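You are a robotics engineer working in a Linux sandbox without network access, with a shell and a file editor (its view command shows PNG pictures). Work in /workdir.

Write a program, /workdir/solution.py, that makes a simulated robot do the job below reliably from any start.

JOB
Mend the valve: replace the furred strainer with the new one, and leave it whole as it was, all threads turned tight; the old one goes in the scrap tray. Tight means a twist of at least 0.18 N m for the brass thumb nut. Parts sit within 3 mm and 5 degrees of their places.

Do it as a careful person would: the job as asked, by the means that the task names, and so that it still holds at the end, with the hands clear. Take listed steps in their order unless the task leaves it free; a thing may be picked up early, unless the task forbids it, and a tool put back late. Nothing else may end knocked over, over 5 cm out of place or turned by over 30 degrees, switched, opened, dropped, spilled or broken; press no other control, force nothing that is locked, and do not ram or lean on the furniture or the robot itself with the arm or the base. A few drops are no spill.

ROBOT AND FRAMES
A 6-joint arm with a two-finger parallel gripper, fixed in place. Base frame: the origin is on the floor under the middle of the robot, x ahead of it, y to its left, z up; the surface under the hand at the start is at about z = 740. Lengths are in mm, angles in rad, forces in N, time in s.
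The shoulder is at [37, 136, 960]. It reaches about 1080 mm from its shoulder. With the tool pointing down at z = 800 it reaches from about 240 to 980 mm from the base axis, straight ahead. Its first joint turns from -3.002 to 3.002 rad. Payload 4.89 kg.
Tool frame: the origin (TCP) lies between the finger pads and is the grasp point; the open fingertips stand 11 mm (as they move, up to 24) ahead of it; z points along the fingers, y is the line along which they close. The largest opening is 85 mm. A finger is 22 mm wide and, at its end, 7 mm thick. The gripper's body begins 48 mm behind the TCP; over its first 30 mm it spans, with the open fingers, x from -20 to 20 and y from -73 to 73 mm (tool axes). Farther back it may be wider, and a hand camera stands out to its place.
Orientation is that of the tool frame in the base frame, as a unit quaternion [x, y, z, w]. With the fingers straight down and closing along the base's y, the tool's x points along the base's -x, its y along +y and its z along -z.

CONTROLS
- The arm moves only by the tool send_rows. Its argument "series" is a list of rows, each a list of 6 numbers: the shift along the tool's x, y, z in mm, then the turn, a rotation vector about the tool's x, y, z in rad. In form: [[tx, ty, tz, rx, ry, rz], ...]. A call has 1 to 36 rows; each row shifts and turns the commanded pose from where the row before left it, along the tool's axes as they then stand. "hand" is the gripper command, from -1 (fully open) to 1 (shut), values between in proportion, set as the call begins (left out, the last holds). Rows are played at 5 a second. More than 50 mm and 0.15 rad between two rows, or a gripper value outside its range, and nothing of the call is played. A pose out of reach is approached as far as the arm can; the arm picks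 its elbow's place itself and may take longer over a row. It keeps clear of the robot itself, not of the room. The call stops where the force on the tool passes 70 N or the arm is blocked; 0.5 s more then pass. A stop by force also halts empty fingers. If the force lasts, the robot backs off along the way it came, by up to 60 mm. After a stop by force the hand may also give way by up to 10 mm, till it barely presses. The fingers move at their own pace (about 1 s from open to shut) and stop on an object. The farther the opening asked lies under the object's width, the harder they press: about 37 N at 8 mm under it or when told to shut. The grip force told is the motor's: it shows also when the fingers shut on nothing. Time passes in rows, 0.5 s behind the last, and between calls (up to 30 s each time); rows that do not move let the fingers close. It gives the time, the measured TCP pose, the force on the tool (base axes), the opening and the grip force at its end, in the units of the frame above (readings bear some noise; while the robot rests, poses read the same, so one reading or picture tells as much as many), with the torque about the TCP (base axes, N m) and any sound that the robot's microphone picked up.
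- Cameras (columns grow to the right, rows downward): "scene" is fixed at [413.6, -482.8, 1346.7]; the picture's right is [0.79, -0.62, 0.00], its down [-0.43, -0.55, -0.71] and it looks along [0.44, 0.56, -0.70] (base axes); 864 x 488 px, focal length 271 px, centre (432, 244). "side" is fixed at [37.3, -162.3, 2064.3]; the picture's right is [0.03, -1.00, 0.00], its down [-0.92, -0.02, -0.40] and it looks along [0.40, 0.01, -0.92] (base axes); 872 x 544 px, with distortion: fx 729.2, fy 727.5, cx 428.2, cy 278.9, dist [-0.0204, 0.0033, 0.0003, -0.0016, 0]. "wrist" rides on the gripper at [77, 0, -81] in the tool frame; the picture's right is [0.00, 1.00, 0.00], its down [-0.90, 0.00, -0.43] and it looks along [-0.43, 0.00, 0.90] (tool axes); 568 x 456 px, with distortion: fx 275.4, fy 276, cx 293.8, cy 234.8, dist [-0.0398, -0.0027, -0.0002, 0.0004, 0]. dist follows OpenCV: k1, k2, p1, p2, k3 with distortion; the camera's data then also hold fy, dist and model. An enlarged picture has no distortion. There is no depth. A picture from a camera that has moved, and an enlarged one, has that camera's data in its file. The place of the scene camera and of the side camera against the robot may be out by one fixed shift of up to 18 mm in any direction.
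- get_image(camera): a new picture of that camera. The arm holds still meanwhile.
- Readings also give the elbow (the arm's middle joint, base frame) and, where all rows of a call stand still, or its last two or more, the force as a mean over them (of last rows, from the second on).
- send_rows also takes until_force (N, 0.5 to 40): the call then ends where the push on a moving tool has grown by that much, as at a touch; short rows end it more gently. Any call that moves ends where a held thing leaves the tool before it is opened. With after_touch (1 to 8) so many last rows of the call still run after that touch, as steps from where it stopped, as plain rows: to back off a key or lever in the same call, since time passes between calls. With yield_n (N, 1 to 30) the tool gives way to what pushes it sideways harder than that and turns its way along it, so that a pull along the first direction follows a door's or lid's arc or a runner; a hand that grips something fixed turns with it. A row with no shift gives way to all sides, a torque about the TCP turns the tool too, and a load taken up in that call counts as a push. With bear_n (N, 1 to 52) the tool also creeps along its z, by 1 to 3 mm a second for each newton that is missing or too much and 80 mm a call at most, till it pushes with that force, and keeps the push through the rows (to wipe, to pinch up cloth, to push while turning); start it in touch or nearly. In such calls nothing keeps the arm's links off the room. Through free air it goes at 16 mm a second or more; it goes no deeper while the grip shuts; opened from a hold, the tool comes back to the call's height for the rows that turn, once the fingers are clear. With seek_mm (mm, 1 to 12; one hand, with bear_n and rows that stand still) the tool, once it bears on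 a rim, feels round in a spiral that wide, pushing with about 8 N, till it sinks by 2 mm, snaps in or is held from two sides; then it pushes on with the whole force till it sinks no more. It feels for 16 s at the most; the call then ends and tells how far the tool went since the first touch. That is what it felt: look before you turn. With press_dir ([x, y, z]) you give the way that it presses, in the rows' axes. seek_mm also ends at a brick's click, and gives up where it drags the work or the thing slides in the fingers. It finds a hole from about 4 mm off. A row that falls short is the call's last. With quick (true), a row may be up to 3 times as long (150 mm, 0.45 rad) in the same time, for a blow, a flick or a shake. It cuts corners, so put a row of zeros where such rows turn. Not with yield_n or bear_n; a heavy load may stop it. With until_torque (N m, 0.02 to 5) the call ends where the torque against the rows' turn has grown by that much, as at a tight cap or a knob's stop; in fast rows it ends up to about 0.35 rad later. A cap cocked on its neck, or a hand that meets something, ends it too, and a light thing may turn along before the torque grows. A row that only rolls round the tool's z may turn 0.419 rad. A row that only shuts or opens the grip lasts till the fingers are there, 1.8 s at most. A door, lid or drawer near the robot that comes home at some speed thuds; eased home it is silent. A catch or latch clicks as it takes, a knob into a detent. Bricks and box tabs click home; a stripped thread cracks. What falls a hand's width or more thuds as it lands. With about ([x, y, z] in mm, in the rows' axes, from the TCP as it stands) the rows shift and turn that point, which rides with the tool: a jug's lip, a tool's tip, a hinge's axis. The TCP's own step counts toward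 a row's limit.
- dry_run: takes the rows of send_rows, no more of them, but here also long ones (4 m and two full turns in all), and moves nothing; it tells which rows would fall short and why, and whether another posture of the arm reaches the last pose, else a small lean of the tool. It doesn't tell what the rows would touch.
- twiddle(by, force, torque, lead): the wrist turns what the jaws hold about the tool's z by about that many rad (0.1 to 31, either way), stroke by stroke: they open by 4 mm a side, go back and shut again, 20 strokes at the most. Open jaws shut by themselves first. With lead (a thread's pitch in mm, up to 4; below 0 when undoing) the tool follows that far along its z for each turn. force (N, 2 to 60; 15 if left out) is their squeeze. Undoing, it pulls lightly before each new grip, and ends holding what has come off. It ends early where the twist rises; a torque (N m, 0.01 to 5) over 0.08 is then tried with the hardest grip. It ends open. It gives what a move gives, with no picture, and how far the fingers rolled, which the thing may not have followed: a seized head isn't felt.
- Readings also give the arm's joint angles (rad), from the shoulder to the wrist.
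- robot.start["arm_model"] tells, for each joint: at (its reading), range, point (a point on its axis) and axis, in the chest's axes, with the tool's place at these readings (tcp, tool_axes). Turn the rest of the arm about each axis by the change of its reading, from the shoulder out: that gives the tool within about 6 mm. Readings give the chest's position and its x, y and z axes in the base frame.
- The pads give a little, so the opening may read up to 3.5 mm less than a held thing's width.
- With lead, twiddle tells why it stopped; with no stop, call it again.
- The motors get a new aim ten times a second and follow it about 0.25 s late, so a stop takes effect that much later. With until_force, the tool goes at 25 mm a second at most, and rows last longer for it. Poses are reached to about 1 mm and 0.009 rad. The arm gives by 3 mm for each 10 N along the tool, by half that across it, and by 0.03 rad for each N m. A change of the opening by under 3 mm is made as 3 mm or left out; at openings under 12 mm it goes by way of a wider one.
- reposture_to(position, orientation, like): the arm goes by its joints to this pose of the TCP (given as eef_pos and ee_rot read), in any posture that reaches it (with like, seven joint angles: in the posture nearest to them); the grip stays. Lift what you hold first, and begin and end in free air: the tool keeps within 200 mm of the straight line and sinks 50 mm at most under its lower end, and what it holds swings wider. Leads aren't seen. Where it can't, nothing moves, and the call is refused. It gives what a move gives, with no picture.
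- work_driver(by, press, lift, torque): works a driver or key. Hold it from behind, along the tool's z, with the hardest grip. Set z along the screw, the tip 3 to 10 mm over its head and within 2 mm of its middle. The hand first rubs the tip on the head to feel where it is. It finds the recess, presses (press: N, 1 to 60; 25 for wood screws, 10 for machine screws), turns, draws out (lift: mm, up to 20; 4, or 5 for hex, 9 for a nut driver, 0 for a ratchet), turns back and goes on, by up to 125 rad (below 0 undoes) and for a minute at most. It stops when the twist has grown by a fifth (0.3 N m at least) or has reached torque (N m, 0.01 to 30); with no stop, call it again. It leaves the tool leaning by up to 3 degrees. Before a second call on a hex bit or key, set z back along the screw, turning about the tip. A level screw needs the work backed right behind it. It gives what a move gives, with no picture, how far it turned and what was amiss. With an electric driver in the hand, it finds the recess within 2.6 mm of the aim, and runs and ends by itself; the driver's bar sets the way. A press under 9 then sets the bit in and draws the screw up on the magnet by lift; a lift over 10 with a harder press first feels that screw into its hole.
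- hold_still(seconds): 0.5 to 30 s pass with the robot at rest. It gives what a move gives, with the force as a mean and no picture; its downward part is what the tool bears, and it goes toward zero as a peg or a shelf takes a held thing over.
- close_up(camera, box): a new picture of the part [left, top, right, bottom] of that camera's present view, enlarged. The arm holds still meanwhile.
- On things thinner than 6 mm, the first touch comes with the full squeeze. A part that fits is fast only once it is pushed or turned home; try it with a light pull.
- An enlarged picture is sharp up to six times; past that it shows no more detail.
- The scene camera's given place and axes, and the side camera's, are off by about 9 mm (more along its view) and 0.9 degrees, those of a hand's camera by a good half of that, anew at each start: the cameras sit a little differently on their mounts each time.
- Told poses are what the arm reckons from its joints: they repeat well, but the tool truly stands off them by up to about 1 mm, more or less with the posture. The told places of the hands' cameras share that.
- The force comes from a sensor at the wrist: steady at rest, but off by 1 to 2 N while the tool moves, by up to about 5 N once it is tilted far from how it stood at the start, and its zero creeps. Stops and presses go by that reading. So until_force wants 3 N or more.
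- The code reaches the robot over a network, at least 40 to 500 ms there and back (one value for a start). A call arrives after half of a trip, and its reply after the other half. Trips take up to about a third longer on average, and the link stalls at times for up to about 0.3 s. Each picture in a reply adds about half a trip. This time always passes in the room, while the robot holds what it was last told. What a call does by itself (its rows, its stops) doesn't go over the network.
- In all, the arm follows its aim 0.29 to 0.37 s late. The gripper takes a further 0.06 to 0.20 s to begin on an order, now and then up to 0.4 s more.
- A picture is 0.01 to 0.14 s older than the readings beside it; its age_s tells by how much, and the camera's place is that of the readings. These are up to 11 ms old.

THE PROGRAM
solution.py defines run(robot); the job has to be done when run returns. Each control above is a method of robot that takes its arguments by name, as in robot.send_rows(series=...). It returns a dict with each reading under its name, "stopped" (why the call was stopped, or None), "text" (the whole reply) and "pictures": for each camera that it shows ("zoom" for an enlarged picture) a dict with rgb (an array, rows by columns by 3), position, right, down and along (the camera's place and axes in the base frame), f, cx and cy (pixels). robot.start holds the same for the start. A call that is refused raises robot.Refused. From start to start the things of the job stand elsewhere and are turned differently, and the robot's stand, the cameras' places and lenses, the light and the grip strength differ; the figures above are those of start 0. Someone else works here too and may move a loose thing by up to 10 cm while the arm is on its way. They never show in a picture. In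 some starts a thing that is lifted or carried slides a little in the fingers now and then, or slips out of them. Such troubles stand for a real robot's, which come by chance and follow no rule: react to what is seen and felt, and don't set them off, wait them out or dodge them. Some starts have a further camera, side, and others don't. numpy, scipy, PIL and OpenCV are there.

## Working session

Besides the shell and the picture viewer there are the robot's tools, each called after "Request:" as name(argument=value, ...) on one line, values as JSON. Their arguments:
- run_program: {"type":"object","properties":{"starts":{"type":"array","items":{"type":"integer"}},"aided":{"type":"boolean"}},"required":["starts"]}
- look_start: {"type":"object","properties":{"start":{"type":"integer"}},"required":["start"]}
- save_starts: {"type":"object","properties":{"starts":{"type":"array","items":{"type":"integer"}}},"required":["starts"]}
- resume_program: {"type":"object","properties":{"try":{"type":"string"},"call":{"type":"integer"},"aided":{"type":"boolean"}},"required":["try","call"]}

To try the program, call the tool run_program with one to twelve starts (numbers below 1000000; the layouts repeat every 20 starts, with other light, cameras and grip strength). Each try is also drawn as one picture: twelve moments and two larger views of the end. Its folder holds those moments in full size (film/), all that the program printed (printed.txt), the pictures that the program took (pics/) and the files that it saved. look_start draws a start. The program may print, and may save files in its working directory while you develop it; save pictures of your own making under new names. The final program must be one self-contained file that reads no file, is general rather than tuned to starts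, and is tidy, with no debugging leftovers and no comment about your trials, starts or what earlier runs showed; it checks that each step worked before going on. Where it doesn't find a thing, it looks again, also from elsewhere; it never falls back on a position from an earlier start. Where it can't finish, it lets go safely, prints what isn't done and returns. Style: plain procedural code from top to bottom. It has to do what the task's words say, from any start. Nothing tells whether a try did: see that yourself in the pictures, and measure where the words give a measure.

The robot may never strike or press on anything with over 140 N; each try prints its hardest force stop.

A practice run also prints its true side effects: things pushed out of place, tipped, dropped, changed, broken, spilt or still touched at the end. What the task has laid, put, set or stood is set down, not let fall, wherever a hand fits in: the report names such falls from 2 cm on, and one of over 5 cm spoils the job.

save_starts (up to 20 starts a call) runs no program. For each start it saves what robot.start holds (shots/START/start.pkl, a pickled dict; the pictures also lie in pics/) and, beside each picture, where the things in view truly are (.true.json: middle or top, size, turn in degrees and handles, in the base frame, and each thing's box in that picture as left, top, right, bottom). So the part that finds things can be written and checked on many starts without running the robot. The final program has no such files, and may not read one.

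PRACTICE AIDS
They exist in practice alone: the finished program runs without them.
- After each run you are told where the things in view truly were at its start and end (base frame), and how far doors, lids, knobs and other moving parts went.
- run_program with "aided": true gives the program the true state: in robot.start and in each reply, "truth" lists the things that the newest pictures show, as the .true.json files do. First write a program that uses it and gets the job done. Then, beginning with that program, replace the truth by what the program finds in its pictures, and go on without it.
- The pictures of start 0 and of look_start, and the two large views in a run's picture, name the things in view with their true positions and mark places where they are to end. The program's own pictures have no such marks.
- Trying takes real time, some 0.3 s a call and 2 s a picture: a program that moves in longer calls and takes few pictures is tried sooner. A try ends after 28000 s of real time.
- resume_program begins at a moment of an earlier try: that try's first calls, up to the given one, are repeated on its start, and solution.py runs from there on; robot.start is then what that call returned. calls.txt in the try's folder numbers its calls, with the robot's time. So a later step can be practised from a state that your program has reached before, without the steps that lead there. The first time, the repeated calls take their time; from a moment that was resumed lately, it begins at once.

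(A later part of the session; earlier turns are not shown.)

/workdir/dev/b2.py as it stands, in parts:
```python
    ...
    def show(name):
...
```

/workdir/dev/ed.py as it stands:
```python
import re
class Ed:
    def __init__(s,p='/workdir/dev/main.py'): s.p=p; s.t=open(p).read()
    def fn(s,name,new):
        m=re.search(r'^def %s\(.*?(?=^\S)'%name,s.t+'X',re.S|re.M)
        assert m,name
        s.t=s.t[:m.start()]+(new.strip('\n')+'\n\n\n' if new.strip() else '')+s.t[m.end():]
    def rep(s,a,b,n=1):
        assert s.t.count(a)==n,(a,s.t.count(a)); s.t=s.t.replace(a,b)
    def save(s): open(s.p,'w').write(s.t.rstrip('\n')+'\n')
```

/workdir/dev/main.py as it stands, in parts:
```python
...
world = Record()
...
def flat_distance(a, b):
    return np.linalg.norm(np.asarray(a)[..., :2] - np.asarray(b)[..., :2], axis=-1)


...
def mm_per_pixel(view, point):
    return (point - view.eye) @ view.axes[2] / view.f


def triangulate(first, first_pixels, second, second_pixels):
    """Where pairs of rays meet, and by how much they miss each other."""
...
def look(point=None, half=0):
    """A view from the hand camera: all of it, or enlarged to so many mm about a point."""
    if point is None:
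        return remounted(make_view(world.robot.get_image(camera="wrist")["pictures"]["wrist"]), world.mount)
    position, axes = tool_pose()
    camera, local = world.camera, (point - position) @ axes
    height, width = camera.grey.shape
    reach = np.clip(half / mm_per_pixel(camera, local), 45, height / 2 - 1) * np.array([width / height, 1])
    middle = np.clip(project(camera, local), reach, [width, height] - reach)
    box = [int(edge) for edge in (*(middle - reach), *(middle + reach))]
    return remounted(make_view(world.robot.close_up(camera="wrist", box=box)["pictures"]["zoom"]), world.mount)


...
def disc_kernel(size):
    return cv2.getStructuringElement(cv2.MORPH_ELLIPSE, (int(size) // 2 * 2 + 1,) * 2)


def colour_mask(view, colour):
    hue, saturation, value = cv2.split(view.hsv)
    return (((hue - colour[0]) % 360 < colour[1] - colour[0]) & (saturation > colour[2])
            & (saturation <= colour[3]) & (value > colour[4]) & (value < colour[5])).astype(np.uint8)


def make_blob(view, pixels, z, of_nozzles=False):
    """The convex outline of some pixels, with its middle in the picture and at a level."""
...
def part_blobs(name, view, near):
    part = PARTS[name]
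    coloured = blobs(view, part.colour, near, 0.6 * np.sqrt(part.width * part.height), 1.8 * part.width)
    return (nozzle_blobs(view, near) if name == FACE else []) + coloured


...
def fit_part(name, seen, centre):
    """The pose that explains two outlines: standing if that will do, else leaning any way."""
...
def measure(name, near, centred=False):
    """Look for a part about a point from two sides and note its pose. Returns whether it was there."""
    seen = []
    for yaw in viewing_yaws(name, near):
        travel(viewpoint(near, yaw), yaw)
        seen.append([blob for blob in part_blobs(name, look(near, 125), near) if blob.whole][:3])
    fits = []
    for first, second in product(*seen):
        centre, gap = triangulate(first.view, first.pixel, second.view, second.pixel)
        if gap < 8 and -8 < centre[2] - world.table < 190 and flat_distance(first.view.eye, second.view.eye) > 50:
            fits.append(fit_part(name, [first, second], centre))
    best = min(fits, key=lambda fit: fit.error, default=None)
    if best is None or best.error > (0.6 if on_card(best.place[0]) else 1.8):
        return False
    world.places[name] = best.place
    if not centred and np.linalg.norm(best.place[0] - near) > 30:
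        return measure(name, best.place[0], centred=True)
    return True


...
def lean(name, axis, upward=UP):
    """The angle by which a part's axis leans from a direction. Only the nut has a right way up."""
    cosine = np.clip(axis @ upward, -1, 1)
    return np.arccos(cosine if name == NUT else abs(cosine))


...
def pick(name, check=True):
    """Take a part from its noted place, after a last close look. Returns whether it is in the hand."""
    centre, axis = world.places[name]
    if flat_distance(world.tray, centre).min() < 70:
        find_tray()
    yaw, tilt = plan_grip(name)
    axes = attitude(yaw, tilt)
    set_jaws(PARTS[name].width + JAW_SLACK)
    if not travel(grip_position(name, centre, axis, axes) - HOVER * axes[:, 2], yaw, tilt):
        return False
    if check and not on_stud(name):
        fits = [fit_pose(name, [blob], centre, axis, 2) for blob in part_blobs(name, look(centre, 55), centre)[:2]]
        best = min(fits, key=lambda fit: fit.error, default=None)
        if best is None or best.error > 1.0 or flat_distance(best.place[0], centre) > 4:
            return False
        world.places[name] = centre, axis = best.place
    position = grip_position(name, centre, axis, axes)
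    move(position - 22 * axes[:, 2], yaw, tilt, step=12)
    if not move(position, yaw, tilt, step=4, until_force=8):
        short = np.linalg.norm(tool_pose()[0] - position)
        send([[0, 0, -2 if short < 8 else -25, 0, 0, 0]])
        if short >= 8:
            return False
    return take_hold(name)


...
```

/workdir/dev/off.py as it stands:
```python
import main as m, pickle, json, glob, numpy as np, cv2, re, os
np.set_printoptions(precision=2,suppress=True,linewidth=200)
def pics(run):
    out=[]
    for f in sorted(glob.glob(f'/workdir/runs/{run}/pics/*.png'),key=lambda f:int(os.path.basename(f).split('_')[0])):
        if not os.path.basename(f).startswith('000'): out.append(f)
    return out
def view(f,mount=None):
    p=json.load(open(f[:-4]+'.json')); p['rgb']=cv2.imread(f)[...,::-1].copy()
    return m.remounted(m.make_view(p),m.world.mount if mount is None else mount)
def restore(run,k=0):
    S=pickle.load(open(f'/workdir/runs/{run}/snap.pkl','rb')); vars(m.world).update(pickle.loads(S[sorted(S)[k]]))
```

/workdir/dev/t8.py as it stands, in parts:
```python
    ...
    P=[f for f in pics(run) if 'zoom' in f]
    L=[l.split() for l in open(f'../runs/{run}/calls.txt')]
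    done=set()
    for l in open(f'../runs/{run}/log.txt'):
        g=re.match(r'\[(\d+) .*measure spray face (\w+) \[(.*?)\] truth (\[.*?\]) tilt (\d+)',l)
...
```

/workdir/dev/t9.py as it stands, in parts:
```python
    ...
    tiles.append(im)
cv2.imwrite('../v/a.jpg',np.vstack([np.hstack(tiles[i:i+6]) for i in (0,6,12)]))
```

```bash
cd /workdir/dev; python3 - <<'E'
from ed import Ed
e=Ed()
e.fn('blobs','''
def lobes(contour, least):
    """The two halves of a contour with a waist, as where two parts touch; each is at least so many pixels round."""
    stride = len(contour) // 150 + 1
    points = contour[::stride, 0]
    steps = abs(np.arange(len(points))[:, None] - np.arange(len(points)))
    arc = np.minimum(steps, len(points) - steps) * stride
    slimness = np.where(arc > least, flat_distance(points[:, None], points) / np.maximum(arc, 1), 1)
    first, second = sorted(np.unravel_index(slimness.argmin(), slimness.shape))
    if slimness[first, second] > 0.45:
        return []
    return [points[first:second + 1], np.vstack([points[second:], points[:first + 1]])]


def blobs(view, colour, near, smallest, largest):
    """Outlines of patches of a colour whose size in mm, at the level of a point, is within bounds.

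    Those nearest to the point come first."""
    scale = max(mm_per_pixel(view, near), 0.05)
    mask = cv2.morphologyEx(colour_mask(view, colour), cv2.MORPH_OPEN, disc_kernel(1.2 / scale))
    mask = cv2.morphologyEx(mask, cv2.MORPH_CLOSE, disc_kernel(2.5 / scale))
    contours = [contour for contour in cv2.findContours(mask, cv2.RETR_LIST, cv2.CHAIN_APPROX_NONE)[0]
                if cv2.contourArea(contour, oriented=True) < 0]
    contours += [lobe for contour in contours for lobe in lobes(contour, 45 / scale)]
    found = [make_blob(view, contour, near[2]) for contour in contours]
    return sorted((blob for blob in found if smallest < blob.size < largest),
                  key=lambda blob: flat_distance(blob.point, near))
''')
e.rep("if blob.whole][:3])","if blob.whole][:4])")
e.rep("look(centre, 55), centre)[:2]]","look(centre, 55), centre)[:3]]")
e.save()
E
cat > t10.py <<'E'
from off import *
import sys
# replay logged measures: t10.py run name [show]
def replay(run,name,only_false=False,show=None,quiet=False):
    restore(run,-1)
    P=[f for f in pics(run) if 'zoom' in f]
    L=[l.split() for l in open(f'../runs/{run}/calls.txt')]
    done=set(); res=[]
    for l in open(f'../runs/{run}/log.txt'):
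        g=re.match(r'\[(\d+) .*measure %s (\w+) \[(.*?)\] truth (\[.*?\]) tilt (\d+)'%name,l)
        if not g or g[1] in done: continue
        done.add(g[1]); near=np.array(g[3].split(),float); tr=np.array(eval(g[4]))
        if only_false and g[2]=='True': continue
        k=sum(1 for x in L[:int(g[1])] if x[3]=='close_up')
        V=[view(f) for f in P[k-2:k]]
        seen=[[b for b in m.part_blobs(name,v,near) if b.whole][:4] for v in V]
        out=[]
        for a,b in m.product(*seen):
            c,gap=m.triangulate(a.view,a.pixel,b.view,b.pixel)
            if gap<8 and -8<c[2]-m.world.table<190:
                f=m.fit_part(name,[a,b],c); out.append((round(float(f.error),2),(f.place[0]-tr).round(1).tolist(),round(np.degrees(m.lean(name,f.place[1])))))
        out.sort(); res.append((run,g[1],g[2],int(g[5]),round(float(m.flat_distance(near,tr))),out[:1],[o[0] for o in out[1:4]]))
        if not quiet: print(*res[-1])
        if show is not None and len(show)<8:
            for f,s in zip(P[k-2:k],seen):
                im=cv2.imread(f)
                for b in s: cv2.polylines(im,[b.hull.astype(np.int32)],True,(0,0,255),1)
                show.append(im)
    return res
if __name__=='__main__':
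    S=[]; replay(sys.argv[1],sys.argv[2],True,S)
    cv2.imwrite('../v/a.jpg',cv2.resize(np.vstack([np.hstack(S[:4]),np.hstack(S[4:8])]),None,fx=.7,fy=.7))
E
python3 t10.py 029_start139 'new strainer'
```

```text
029_start139 324 False 180 1 [(0.53, [-0.3, -0.5, 0.1], 0)] [4.24, 7.33, 7.36]
029_start139 328 False 180 103 [(0.93, [0.0, -1.0, -0.2], 0)] [7.85, 11.44, 11.76]
029_start139 335 False 180 17 [(0.42, [0.0, -0.3, -0.4], 0)] [7.13]
029_start139 342 False 180 17 [(0.42, [0.1, -0.3, -0.9], 0)] [7.07]
029_start139 349 False 180 0 [(0.48, [-0.2, -0.5, 0.4], 0)] [4.2, 7.21, 7.29]
029_start139 356 False 180 18 [(0.53, [-0.0, -0.4, -0.6], 0)] [7.0]
029_start139 363 False 180 17 [(0.49, [0.2, -0.4, -0.7], 0)] [7.1]
029_start139 370 False 180 2 [(0.35, [-0.1, -0.6, -0.1], 0)] [0.98, 4.18, 4.79]
```

View /workdir/v/a.jpg

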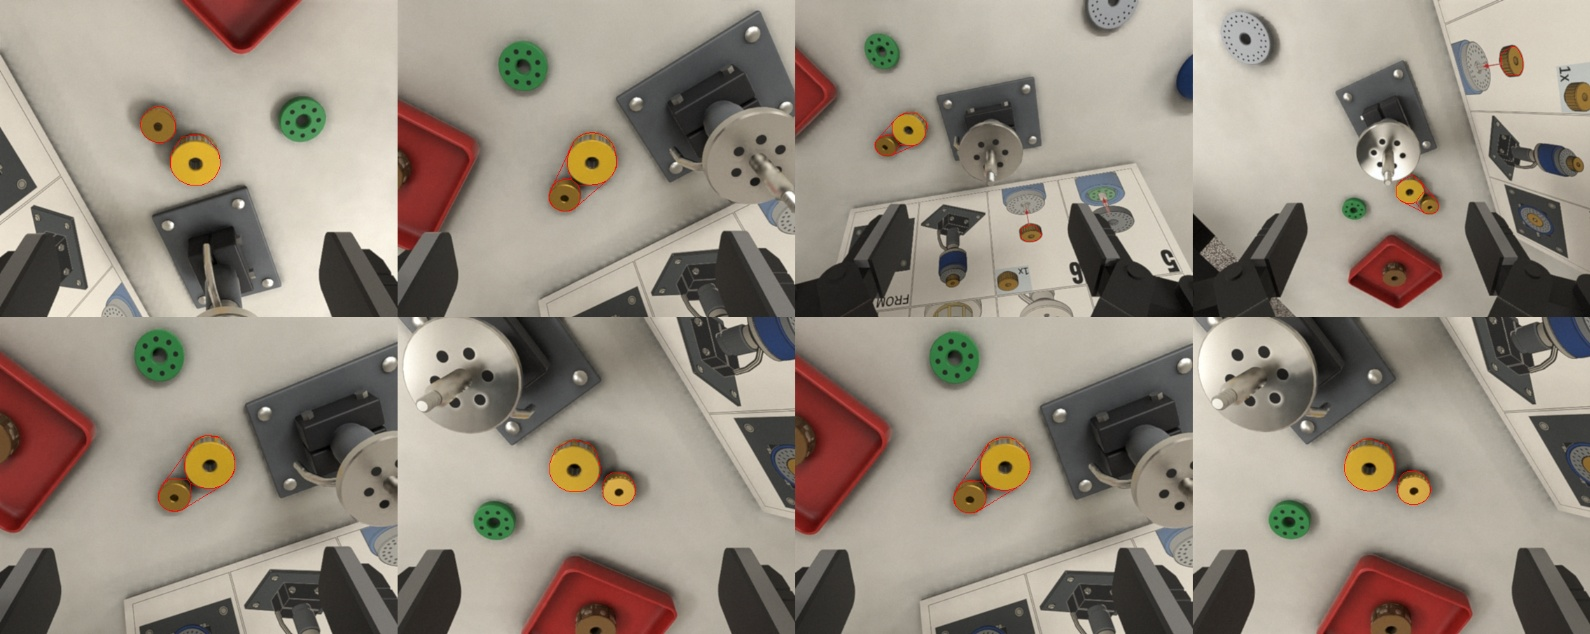

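```bash
cd /workdir && ls && ls dev && wc -l dev/main.py && sed -n 1,420p dev/main.py
```

```text
dev
pics
runs
shots
solution.py
start0
v
M.pkl
aided.py
aided_head.py
b1.py
b2.py
b3.py
base.py
build.sh
c.py
data.py
ed.py
main.py
main_v023.py
mkres.py
mont.py
off.py
pr.py
stress.py
sum.sh
t1.py
t10.py
t2.py
t3.py
t4.py
t5.py
t6.py
t7.py
t8.py
t9.py
tail.py
vis0.py
1170 dev/main.py
"""Mend the spray valve: strip it, swap the strainer, build it up again and tighten the nut.

Lengths are in mm and angles in rad. The hand's attitude is given as a yaw about the vertical
(the heading in which the hand camera looks) and a tilt about the line along which the jaws close.
"""
from itertools import combinations, product
from types import SimpleNamespace as Record

import cv2
import numpy as np
from scipy.ndimage import distance_transform_edt, map_coordinates, maximum_filter1d
from scipy.optimize import least_squares
from scipy.sparse.csgraph import connected_components
from scipy.spatial import KDTree
from scipy.spatial.transform import Rotation

NUT, FACE, RING, DISC = "thumb nut", "spray face", "bumper ring", "flow disc"
OLD, NEW = "furred strainer", "new strainer"

# Colours as bounds on hue, saturation and brightness, with the table top as white.
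BRASS = (33, 58, 0.35, 1.0, 0.15, 3.0)
YELLOW = (36, 60, 0.40, 1.0, 0.15, 3.0)
BROWN = (16, 38, 0.28, 0.75, 0.15, 1.3)
GREEN = (112, 165, 0.32, 1.0, 0.10, 3.0)
BLUE = (205, 238, 0.40, 1.0, 0.10, 3.0)
SLATE = (200, 250, 0.06, 0.24, 0.45, 1.5)
RED = (-12, 12, 0.50, 1.0, 0.15, 3.0)

# seat: height of the part's underside over the table when it is on the valve.
# hold: height of the fingertips over that underside. rims: (radius, height over the middle).
PARTS = {
    NUT: Record(width=27, height=15, seat=141, hold=1.5, colour=BRASS,
                rims=[(13.5, 7.5), (13.5, -3.5), (9, -7.5)]),
    FACE: Record(width=52, height=10, seat=131, hold=1.5, colour=SLATE, rims=[(26, 5), (26, -4)]),
    RING: Record(width=59, height=27, seat=104, hold=10, colour=BLUE, rims=[(29.5, 13.5), (29.5, -13.5)]),
    DISC: Record(width=36, height=9, seat=122, hold=1.5, colour=GREEN, rims=[(18, 4.5), (18, -4.5)]),
    OLD: Record(width=40, height=18, seat=104, hold=5, colour=BROWN, rims=[(20, 9), (20, -9)]),
    NEW: Record(width=40, height=18, seat=104, hold=5, colour=YELLOW, rims=[(20, 9), (20, -9)]),
}
EDGE_LOSS = 0.4                 # rounded edges make an outline this much smaller than its part
NOZZLE_RADII = (17.0, 21.5)     # the two circles of nozzles in the spray face
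FACE_TOP, STUD_TOP, NUT_TOP = 141, 153.5, 156
THREAD_TURN, PITCH = 40.0, 1.0  # the nut's travel on the stud, as an angle, and its lead
TIGHT, TIGHT_AIM = 0.21, 0.28   # twist in N m: the least accepted (0.18 and a margin) and the aim
TRAY_WIDTH, TRAY_CORNER, TRAY_FLOOR, TRAY_RIM = 120, 11, 4, 20
CARD_WIDTH, CARD_HEIGHT = 420, 270

# The hand as boxes in the tool frame: x from, x to, half width in y, z from, z to.
HAND_BOXES = [(-20, 20, 76, -100, -22), (-39, 39, 39, -184, -100), (-55, -30, 16, -125, -84),
              (38, 100, 16, -132, -85)]
WRIST_RADIUS, WRIST_Z = 160, -184
MAX_YAW, MAX_TILT = 2.8, 0.8
TRAVEL, ABOVE_CARD, OVERVIEW = 210, 330, 370  # heights of the TCP over the table
HOVER = 45                      # the hand stops this far short of a grip for a last look
MARGIN = 12                     # the least gap to things that the hand passes
MAPPED = 440                    # the table is surveyed this far from the valve
JAW_SLACK = 12
TRIES = 12

BASE = np.zeros(3)
UP = np.array([0.0, 0.0, 1.0])
STILL = [0, 0, 0, 0, 0, 0]
DIRECTIONS = np.array([[np.cos(a), np.sin(a)] for a in np.linspace(0, 2 * np.pi, 32, endpoint=False)])

world = Record()


class Unfinished(Exception):
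    """The job cannot be carried on."""


# ---------------------------------------------------------------- geometry

def heading(yaw):
    return np.array([np.cos(yaw), np.sin(yaw), 0.0])


def at_height(point, height):
    return np.array([point[0], point[1], world.table + height])


def flat_distance(a, b):
    return np.linalg.norm(np.asarray(a)[..., :2] - np.asarray(b)[..., :2], axis=-1)


def circle(centre, axis, radius, count=48):
    first = np.cross(axis, [0.6, 0.8, 0] if abs(axis[2]) > 0.7 else UP)
    first /= np.linalg.norm(first)
    angles = np.linspace(0, 2 * np.pi, count, endpoint=False)[:, None]
    return centre + radius * (np.cos(angles) * first + np.sin(angles) * np.cross(axis, first))


def rim_points(name, centre, axis):
    return np.vstack([circle(centre + axis * z, axis, radius) for radius, z in PARTS[name].rims])


def attitude(yaw, tilt=0.0):
    """The tool's axes, as columns, with the fingers down."""
    return (Rotation.from_euler("z", yaw).as_matrix() @ np.diag([-1.0, 1.0, -1.0])
            @ Rotation.from_euler("y", tilt).as_matrix())


def easy_yaw(point):
    """The yaw that leaves the last joint in the middle of its range at this place."""
    return np.arctan2(point[1], point[0]) - np.arcsin(160 / max(np.hypot(point[0], point[1]), 300))


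def fingertip(opening):
    """How far the fingertips stand ahead of the TCP; they swing on 57 mm links."""
    return np.sqrt(57 ** 2 - (opening / 2 - 5.2) ** 2) - 32.3


# ---------------------------------------------------------------- obstacles

def fixtures():
    """Points on the valve's body and stud and on the leaflet."""
    levels = [(42, z) for z in range(8, 100, 10)] + [(30, 104)] + [(5, z) for z in range(112, 160, 8)]
    return np.vstack([circle(at_height(world.valve, z), UP, r, 24) for r, z in levels] + [world.card])


def obstacles(skip):
    """Points on everything known, but for the part named."""
    parts = [rim_points(name, *place) for name, place in world.places.items() if name != skip]
    return np.vstack([fixtures(), *parts, world.tray + 4 * UP, world.tray - 8 * UP])


def clearance(points, position, axes, opening):
    """The least distance between the points and the hand in this pose; below zero where they overlap."""
    x, y, z = ((points - position) @ axes).T
    fingers = [(-11, 11, opening / 2 + 8, 5, 24), (-13, 13, opening / 2 + 14, -22, 5)]
    gaps = [np.hypot(np.maximum(np.hypot(x, y) - WRIST_RADIUS, 0), np.maximum(z - WRIST_Z, 0))]
    for x0, x1, half, z0, z1 in HAND_BOXES + fingers:
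        outside = np.array([np.maximum(x0 - x, x - x1), abs(y) - half, np.maximum(z0 - z, z - z1)])
        gaps.append(np.linalg.norm(np.maximum(outside, 0), axis=0) + np.minimum(outside.max(axis=0), 0))
    return np.min(gaps, initial=1000)


def sight_gap(points, eye, target):
    """How closely the line of sight passes the points."""
    line = target - eye
    share = np.clip((points - eye) @ line / (line @ line), 0, 1)
    return np.linalg.norm(points - eye - share[:, None] * line, axis=1).min(initial=1000)


# ---------------------------------------------------------------- moving

def tool_pose():
    return np.array(world.reading["eef_pos"], float), Rotation.from_quat(world.reading["ee_rot"]).as_matrix()


def yaw_and_tilt():
    position, axes = tool_pose()
    middle = easy_yaw(position)
    yaw = np.arctan2(-axes[0, 1], axes[1, 1])
    return middle + (yaw - middle + np.pi) % (2 * np.pi) - np.pi, np.arcsin(axes[2, 0])


def send(rows, **options):
    """Play rows and notice a lost part. Returns why the call stopped, or None."""
    world.reading = world.robot.send_rows(series=np.array(rows, float).tolist(), **options)
    if world.held and world.reading["opening"] < PARTS[world.held.name].width - 4:
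        world.places[world.held.name] = (at_height(tool_pose()[0], 10), UP)
        world.held = None
    return world.reading["stopped"]


def rows_through(poses, step, turn=0.12):
    """Rows along straight lines through poses, each a place, a yaw and a tilt."""
    position, axes = tool_pose()
    last = np.r_[position, yaw_and_tilt()]
    rows = []
    for pose in poses:
        change = np.array(pose) - last
        count = int(max(np.linalg.norm(change[:3]) / step, np.linalg.norm(change[3:]) / turn)) + 1
        for _ in range(count):
            last = last + change / count
            following = attitude(*last[3:])
            rows.append([*(change[:3] @ axes / count), *Rotation.from_matrix(axes.T @ following).as_rotvec()])
            axes = following
    return rows


def follow(poses, step, **options):
    """Go through poses and settle at the last. Returns whether the hand arrived."""
    rows = rows_through(poses, step) + [STILL]
    for first in range(0, len(rows), 36):
        if send(rows[first:first + 36], **options):
            return False
    return np.linalg.norm(tool_pose()[0] - poses[-1][:3]) < 4


def move(goal, yaw, tilt=0.0, step=35, **options):
    return follow([[*goal, yaw, tilt]], step, **options)


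def rise(height=TRAVEL):
    """Go straight up; where the arm cannot follow that, straighten the hand on the way."""
    top = at_height(tool_pose()[0], height)
    yaw, tilt = yaw_and_tilt()
    return tool_pose()[0][2] > top[2] - 5 or move(top, yaw, tilt, step=30) or move(top, yaw, step=10, until_force=12)


def route(goal, yaw, tilt):
    """The poses up, across and down to a goal; over the leaflet if that is in the way."""
    position, angles = tool_pose()[0], yaw_and_tilt()
    height = max(TRAVEL, goal[2] - world.table)
    way = np.linspace([*at_height(position, height), *angles], [*at_height(goal, height), yaw, tilt], 12)
    if min(clearance(world.card, pose[:3], attitude(*pose[3:]), 85) for pose in way) < MARGIN:
        height = max(height, ABOVE_CARD)
    return ([*at_height(position, min(height, ABOVE_CARD)), *angles], [*at_height(goal, height), yaw, tilt],
            [*goal, yaw, tilt])


def reachable(position, yaw, tilt):
    """Whether the arm can come down to a pose, go in along the fingers and rise from there again."""
    hover = position - HOVER * attitude(yaw, tilt)[:, 2]
    poses = [*route(hover, yaw, tilt)[1:], [*(position - 4 * UP), yaw, tilt], [*at_height(position, TRAVEL), yaw, tilt]]
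    return "would fall short" not in world.robot.dry_run(series=np.array(rows_through(poses, 150, 0.5)).tolist())


def carrying_height(pose, points):
    """The lowest height of the TCP at which the hand and its load pass over the points in this pose."""
    held, axes = world.held, attitude(*pose[3:])
    load = rim_points(held.name, axes @ held.centre, axes @ held.axis)
    beneath = points[flat_distance(points, pose[:3] + axes @ held.centre) < PARTS[held.name].width / 2 + MARGIN]
    ground = world.table + (TRAY_RIM if flat_distance(pose, world.valve) < MAPPED else FACE_TOP)
    height = beneath[:, 2].max(initial=ground) + MARGIN - load[:, 2].min()
    while clearance(points, np.r_[pose[:2], height], axes, PARTS[held.name].width) < MARGIN:
        height += 6
    return height


def carry(goal, yaw, tilt=0.0):
    """Take the held part to a goal, gently and low, where a slip does least harm. Returns whether it got there."""
    start, end = np.r_[tool_pose()[0], yaw_and_tilt()], np.r_[goal, yaw, tilt]
    way = np.linspace(start, end, int(max(flat_distance(start, end) / 17, *abs(end - start)[3:] / 0.11)) + 2)
    points = obstacles(world.held.name)
    heights = maximum_filter1d([carrying_height(pose, points) for pose in way], 3)
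    way[:, 2] = np.minimum(np.maximum.accumulate(heights), np.maximum.accumulate(heights[::-1])[::-1])
    return all(follow(leg, 18) and world.held for leg in (way[:1], [*way[1:], end]))


def travel(goal, yaw, tilt=0.0):
    """Take the empty hand to a goal. Returns whether it got there."""
    up, across, down = route(goal, yaw, tilt)
    return rise(up[2] - world.table) and follow([across], 30) and (down[2] > across[2] - 1 or follow([down], 30))


def feel_down(distance, force, step=2.0):
    """Lower the hand until it touches something. Returns the height of the TCP, or None without a touch."""
    count = min(int(distance / step) + 1, 36)
    shift = -UP @ tool_pose()[1] * distance / count
    stopped = send([[*shift, 0, 0, 0]] * count, until_force=force)
    return tool_pose()[0][2] if stopped else None


def set_jaws(opening):
    send([STILL], hand=float(np.clip(1 - 2 * opening / 85, -1, 1)))


def squeeze(name):
    """Shut on a part. Returns whether the jaws stopped at its width."""
    set_jaws(PARTS[name].width - 10)
    send([STILL])
    return abs(world.reading["opening"] - PARTS[name].width + 0.7) < 2.8


def let_go():
    """Open gently and draw the fingers back from the part."""
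    world.held = None
    send([STILL] * 3, hand=float(max(1 - 2 * (world.reading["opening"] + 14) / 85, -1)))
    send([[0, 0, -8, 0, 0, 0]] * 4)


# ---------------------------------------------------------------- pictures

def make_view(picture):
    """A picture freed of distortion and colour cast, with its camera."""
    rgb, f = picture["rgb"], float(picture["f"])
    if picture.get("dist") is not None:
        lens = np.array([[f, 0, picture["cx"]], [0, picture["fy"], picture["cy"]], [0, 0, 1.0]])
        pinhole = lens.copy()
        pinhole[1, 1] = f
        rgb = cv2.undistort(rgb, lens, np.array(picture["dist"], float), None, pinhole)
    image = cv2.GaussianBlur(rgb.astype(np.float32), (0, 0), 0.8)
    pale = image[::4, ::4].reshape(-1, 3)
    pale = pale[pale.max(axis=1) <= 1.5 * pale.min(axis=1)]
    image /= np.median(pale[pale.sum(axis=1) >= np.percentile(pale.sum(axis=1), 40)], axis=0)
    return Record(grey=image.mean(axis=2), hsv=cv2.cvtColor(image, cv2.COLOR_RGB2HSV), f=f,
                  middle=np.array([picture["cx"], picture["cy"]]), eye=np.array(picture["position"], float),
                  axes=np.array([picture["right"], picture["down"], picture["along"]], float))


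def remounted(view, mount):
    """The view with its camera shifted and turned by the six numbers of the mount's error."""
    return Record(**{**vars(view), "eye": view.eye + mount[:3] @ view.axes,
                     "axes": Rotation.from_rotvec(mount[3:6]).as_matrix() @ view.axes})


def project(view, points):
    local = (points - view.eye) @ view.axes.T
    return view.middle + view.f * local[..., :2] / np.maximum(local[..., 2:], 1)


def rays(view, pixels):
    pixels = np.asarray(pixels, float)
    return np.concatenate([(pixels - view.middle) / view.f, np.ones_like(pixels[..., :1])], axis=-1) @ view.axes


def on_level(view, pixels, z):
    directions = rays(view, pixels)
    return view.eye + directions * (z - view.eye[2]) / np.minimum(directions[..., 2:], -0.01)


def mm_per_pixel(view, point):
    return (point - view.eye) @ view.axes[2] / view.f


def triangulate(first, first_pixels, second, second_pixels):
    """Where pairs of rays meet, and by how much they miss each other."""
    a, b = rays(first, first_pixels), rays(second, second_pixels)
    normal = np.cross(a, b)
    scaled = normal / np.maximum((normal ** 2).sum(axis=-1, keepdims=True), 1e-12)
    base = second.eye - first.eye
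    on_a = first.eye + a * (np.cross(base, b) * scaled).sum(axis=-1, keepdims=True)
    on_b = second.eye + b * (np.cross(base, a) * scaled).sum(axis=-1, keepdims=True)
    return (on_a + on_b) / 2, np.linalg.norm(on_a - on_b, axis=-1)


def level_grid(centre, half, cell):
    steps = np.arange(-half, half + cell / 2, cell)
    x, y = np.meshgrid(centre[0] + steps, centre[1] + steps)
    return np.dstack([x, y, np.full_like(x, centre[2])])


def sample(view, image, grid):
    return cv2.remap(image, project(view, grid).astype(np.float32), None, cv2.INTER_LINEAR)


def look(point=None, half=0):
    """A view from the hand camera: all of it, or enlarged to so many mm about a point."""
    if point is None:
        return remounted(make_view(world.robot.get_image(camera="wrist")["pictures"]["wrist"]), world.mount)
    position, axes = tool_pose()
    camera, local = world.camera, (point - position) @ axes
    height, width = camera.grey.shape
    reach = np.clip(half / mm_per_pixel(camera, local), 45, height / 2 - 1) * np.array([width / height, 1])
    middle = np.clip(project(camera, local), reach, [width, height] - reach)
    box = [int(edge) for edge in (*(middle - reach), *(middle + reach))]
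    return remounted(make_view(world.robot.close_up(camera="wrist", box=box)["pictures"]["zoom"]), world.mount)


def viewpoint(point, yaw, height=TRAVEL):
    """Where the TCP has to be for the hand camera to look straight at a point."""
    camera = world.camera
    depth = world.table + height - camera.eye[2] - point[2]
    return at_height(point - heading(yaw) * max(-depth * camera.axes[2, 0] / camera.axes[2, 2] - camera.eye[0], 0),
                     height)


def disc_kernel(size):
    return cv2.getStructuringElement(cv2.MORPH_ELLIPSE, (int(size) // 2 * 2 + 1,) * 2)


def colour_mask(view, colour):
    hue, saturation, value = cv2.split(view.hsv)
    return (((hue - colour[0]) % 360 < colour[1] - colour[0]) & (saturation > colour[2])
            & (saturation <= colour[3]) & (value > colour[4]) & (value < colour[5])).astype(np.uint8)


def make_blob(view, pixels, z, of_nozzles=False):
    """The convex outline of some pixels, with its middle in the picture and at a level."""
    hull = cv2.convexHull(pixels.astype(np.float32)).reshape(-1, 2)
    pixel = np.array(cv2.minEnclosingCircle(hull)[0])
    point = on_level(view, pixel, z)
    return Record(view=view, hull=hull.astype(float), pixel=pixel, point=point, of_nozzles=of_nozzles,
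                  size=2 * np.sqrt(cv2.contourArea(hull) / np.pi) * mm_per_pixel(view, point),
                  whole=hull.min() > 1 and np.all(hull.max(axis=0) < np.array(view.grey.shape[::-1]) - 2))


def lobes(contour, least):
    """The two halves of a contour with a waist, as where two parts touch; each is at least so many pixels round."""
    stride = len(contour) // 150 + 1
    points = contour[::stride, 0]
    steps = abs(np.arange(len(points))[:, None] - np.arange(len(points)))
    arc = np.minimum(steps, len(points) - steps) * stride
    slimness = np.where(arc > least, flat_distance(points[:, None], points) / np.maximum(arc, 1), 1)
    first, second = sorted(np.unravel_index(slimness.argmin(), slimness.shape))
    if slimness[first, second] > 0.45:
        return []
    return [points[first:second + 1], np.vstack([points[second:], points[:first + 1]])]


def blobs(view, colour, near, smallest, largest):
    """Outlines of patches of a colour whose size in mm, at the level of a point, is within bounds.

    Those nearest to the point come first."""
    scale = max(mm_per_pixel(view, near), 0.05)
    mask = cv2.morphologyEx(colour_mask(view, colour), cv2.MORPH_OPEN, disc_kernel(1.2 / scale))
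    mask = cv2.morphologyEx(mask, cv2.MORPH_CLOSE, disc_kernel(2.5 / scale))
    contours = [contour for contour in cv2.findContours(mask, cv2.RETR_LIST, cv2.CHAIN_APPROX_NONE)[0]
                if cv2.contourArea(contour, oriented=True) < 0]
    contours += [lobe for contour in contours for lobe in lobes(contour, 45 / scale)]
    found = [make_blob(view, contour, near[2]) for contour in contours]
    return sorted((blob for blob in found if smallest < blob.size < largest),
                  key=lambda blob: flat_distance(blob.point, near))


def dark_spots(grey, scale):
    """The pixels of dark spots as large as a nozzle, in a picture of so many mm per pixel."""
    around = cv2.morphologyEx(grey, cv2.MORPH_CLOSE, disc_kernel(4 / scale))
    _, _, stats, middles = cv2.connectedComponentsWithStats((grey < 0.75 * around).astype(np.uint8))
    middles = middles[(stats[:, 2:4].max(axis=1) * scale < 3.8) & (stats[:, 4] * scale ** 2 > 0.9)]
    rims = map_coordinates(grey, (middles[:, None] + DIRECTIONS * 2.4 / scale).T[::-1], order=1)
    return middles[rims.min(axis=0) > 0.72 * rims.max(axis=0)]


def nozzle_blobs(view, near):
    """Outlines of crowds of dark spots like that of the spray face's nozzles."""
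    scale = max(mm_per_pixel(view, near), 0.05)
```

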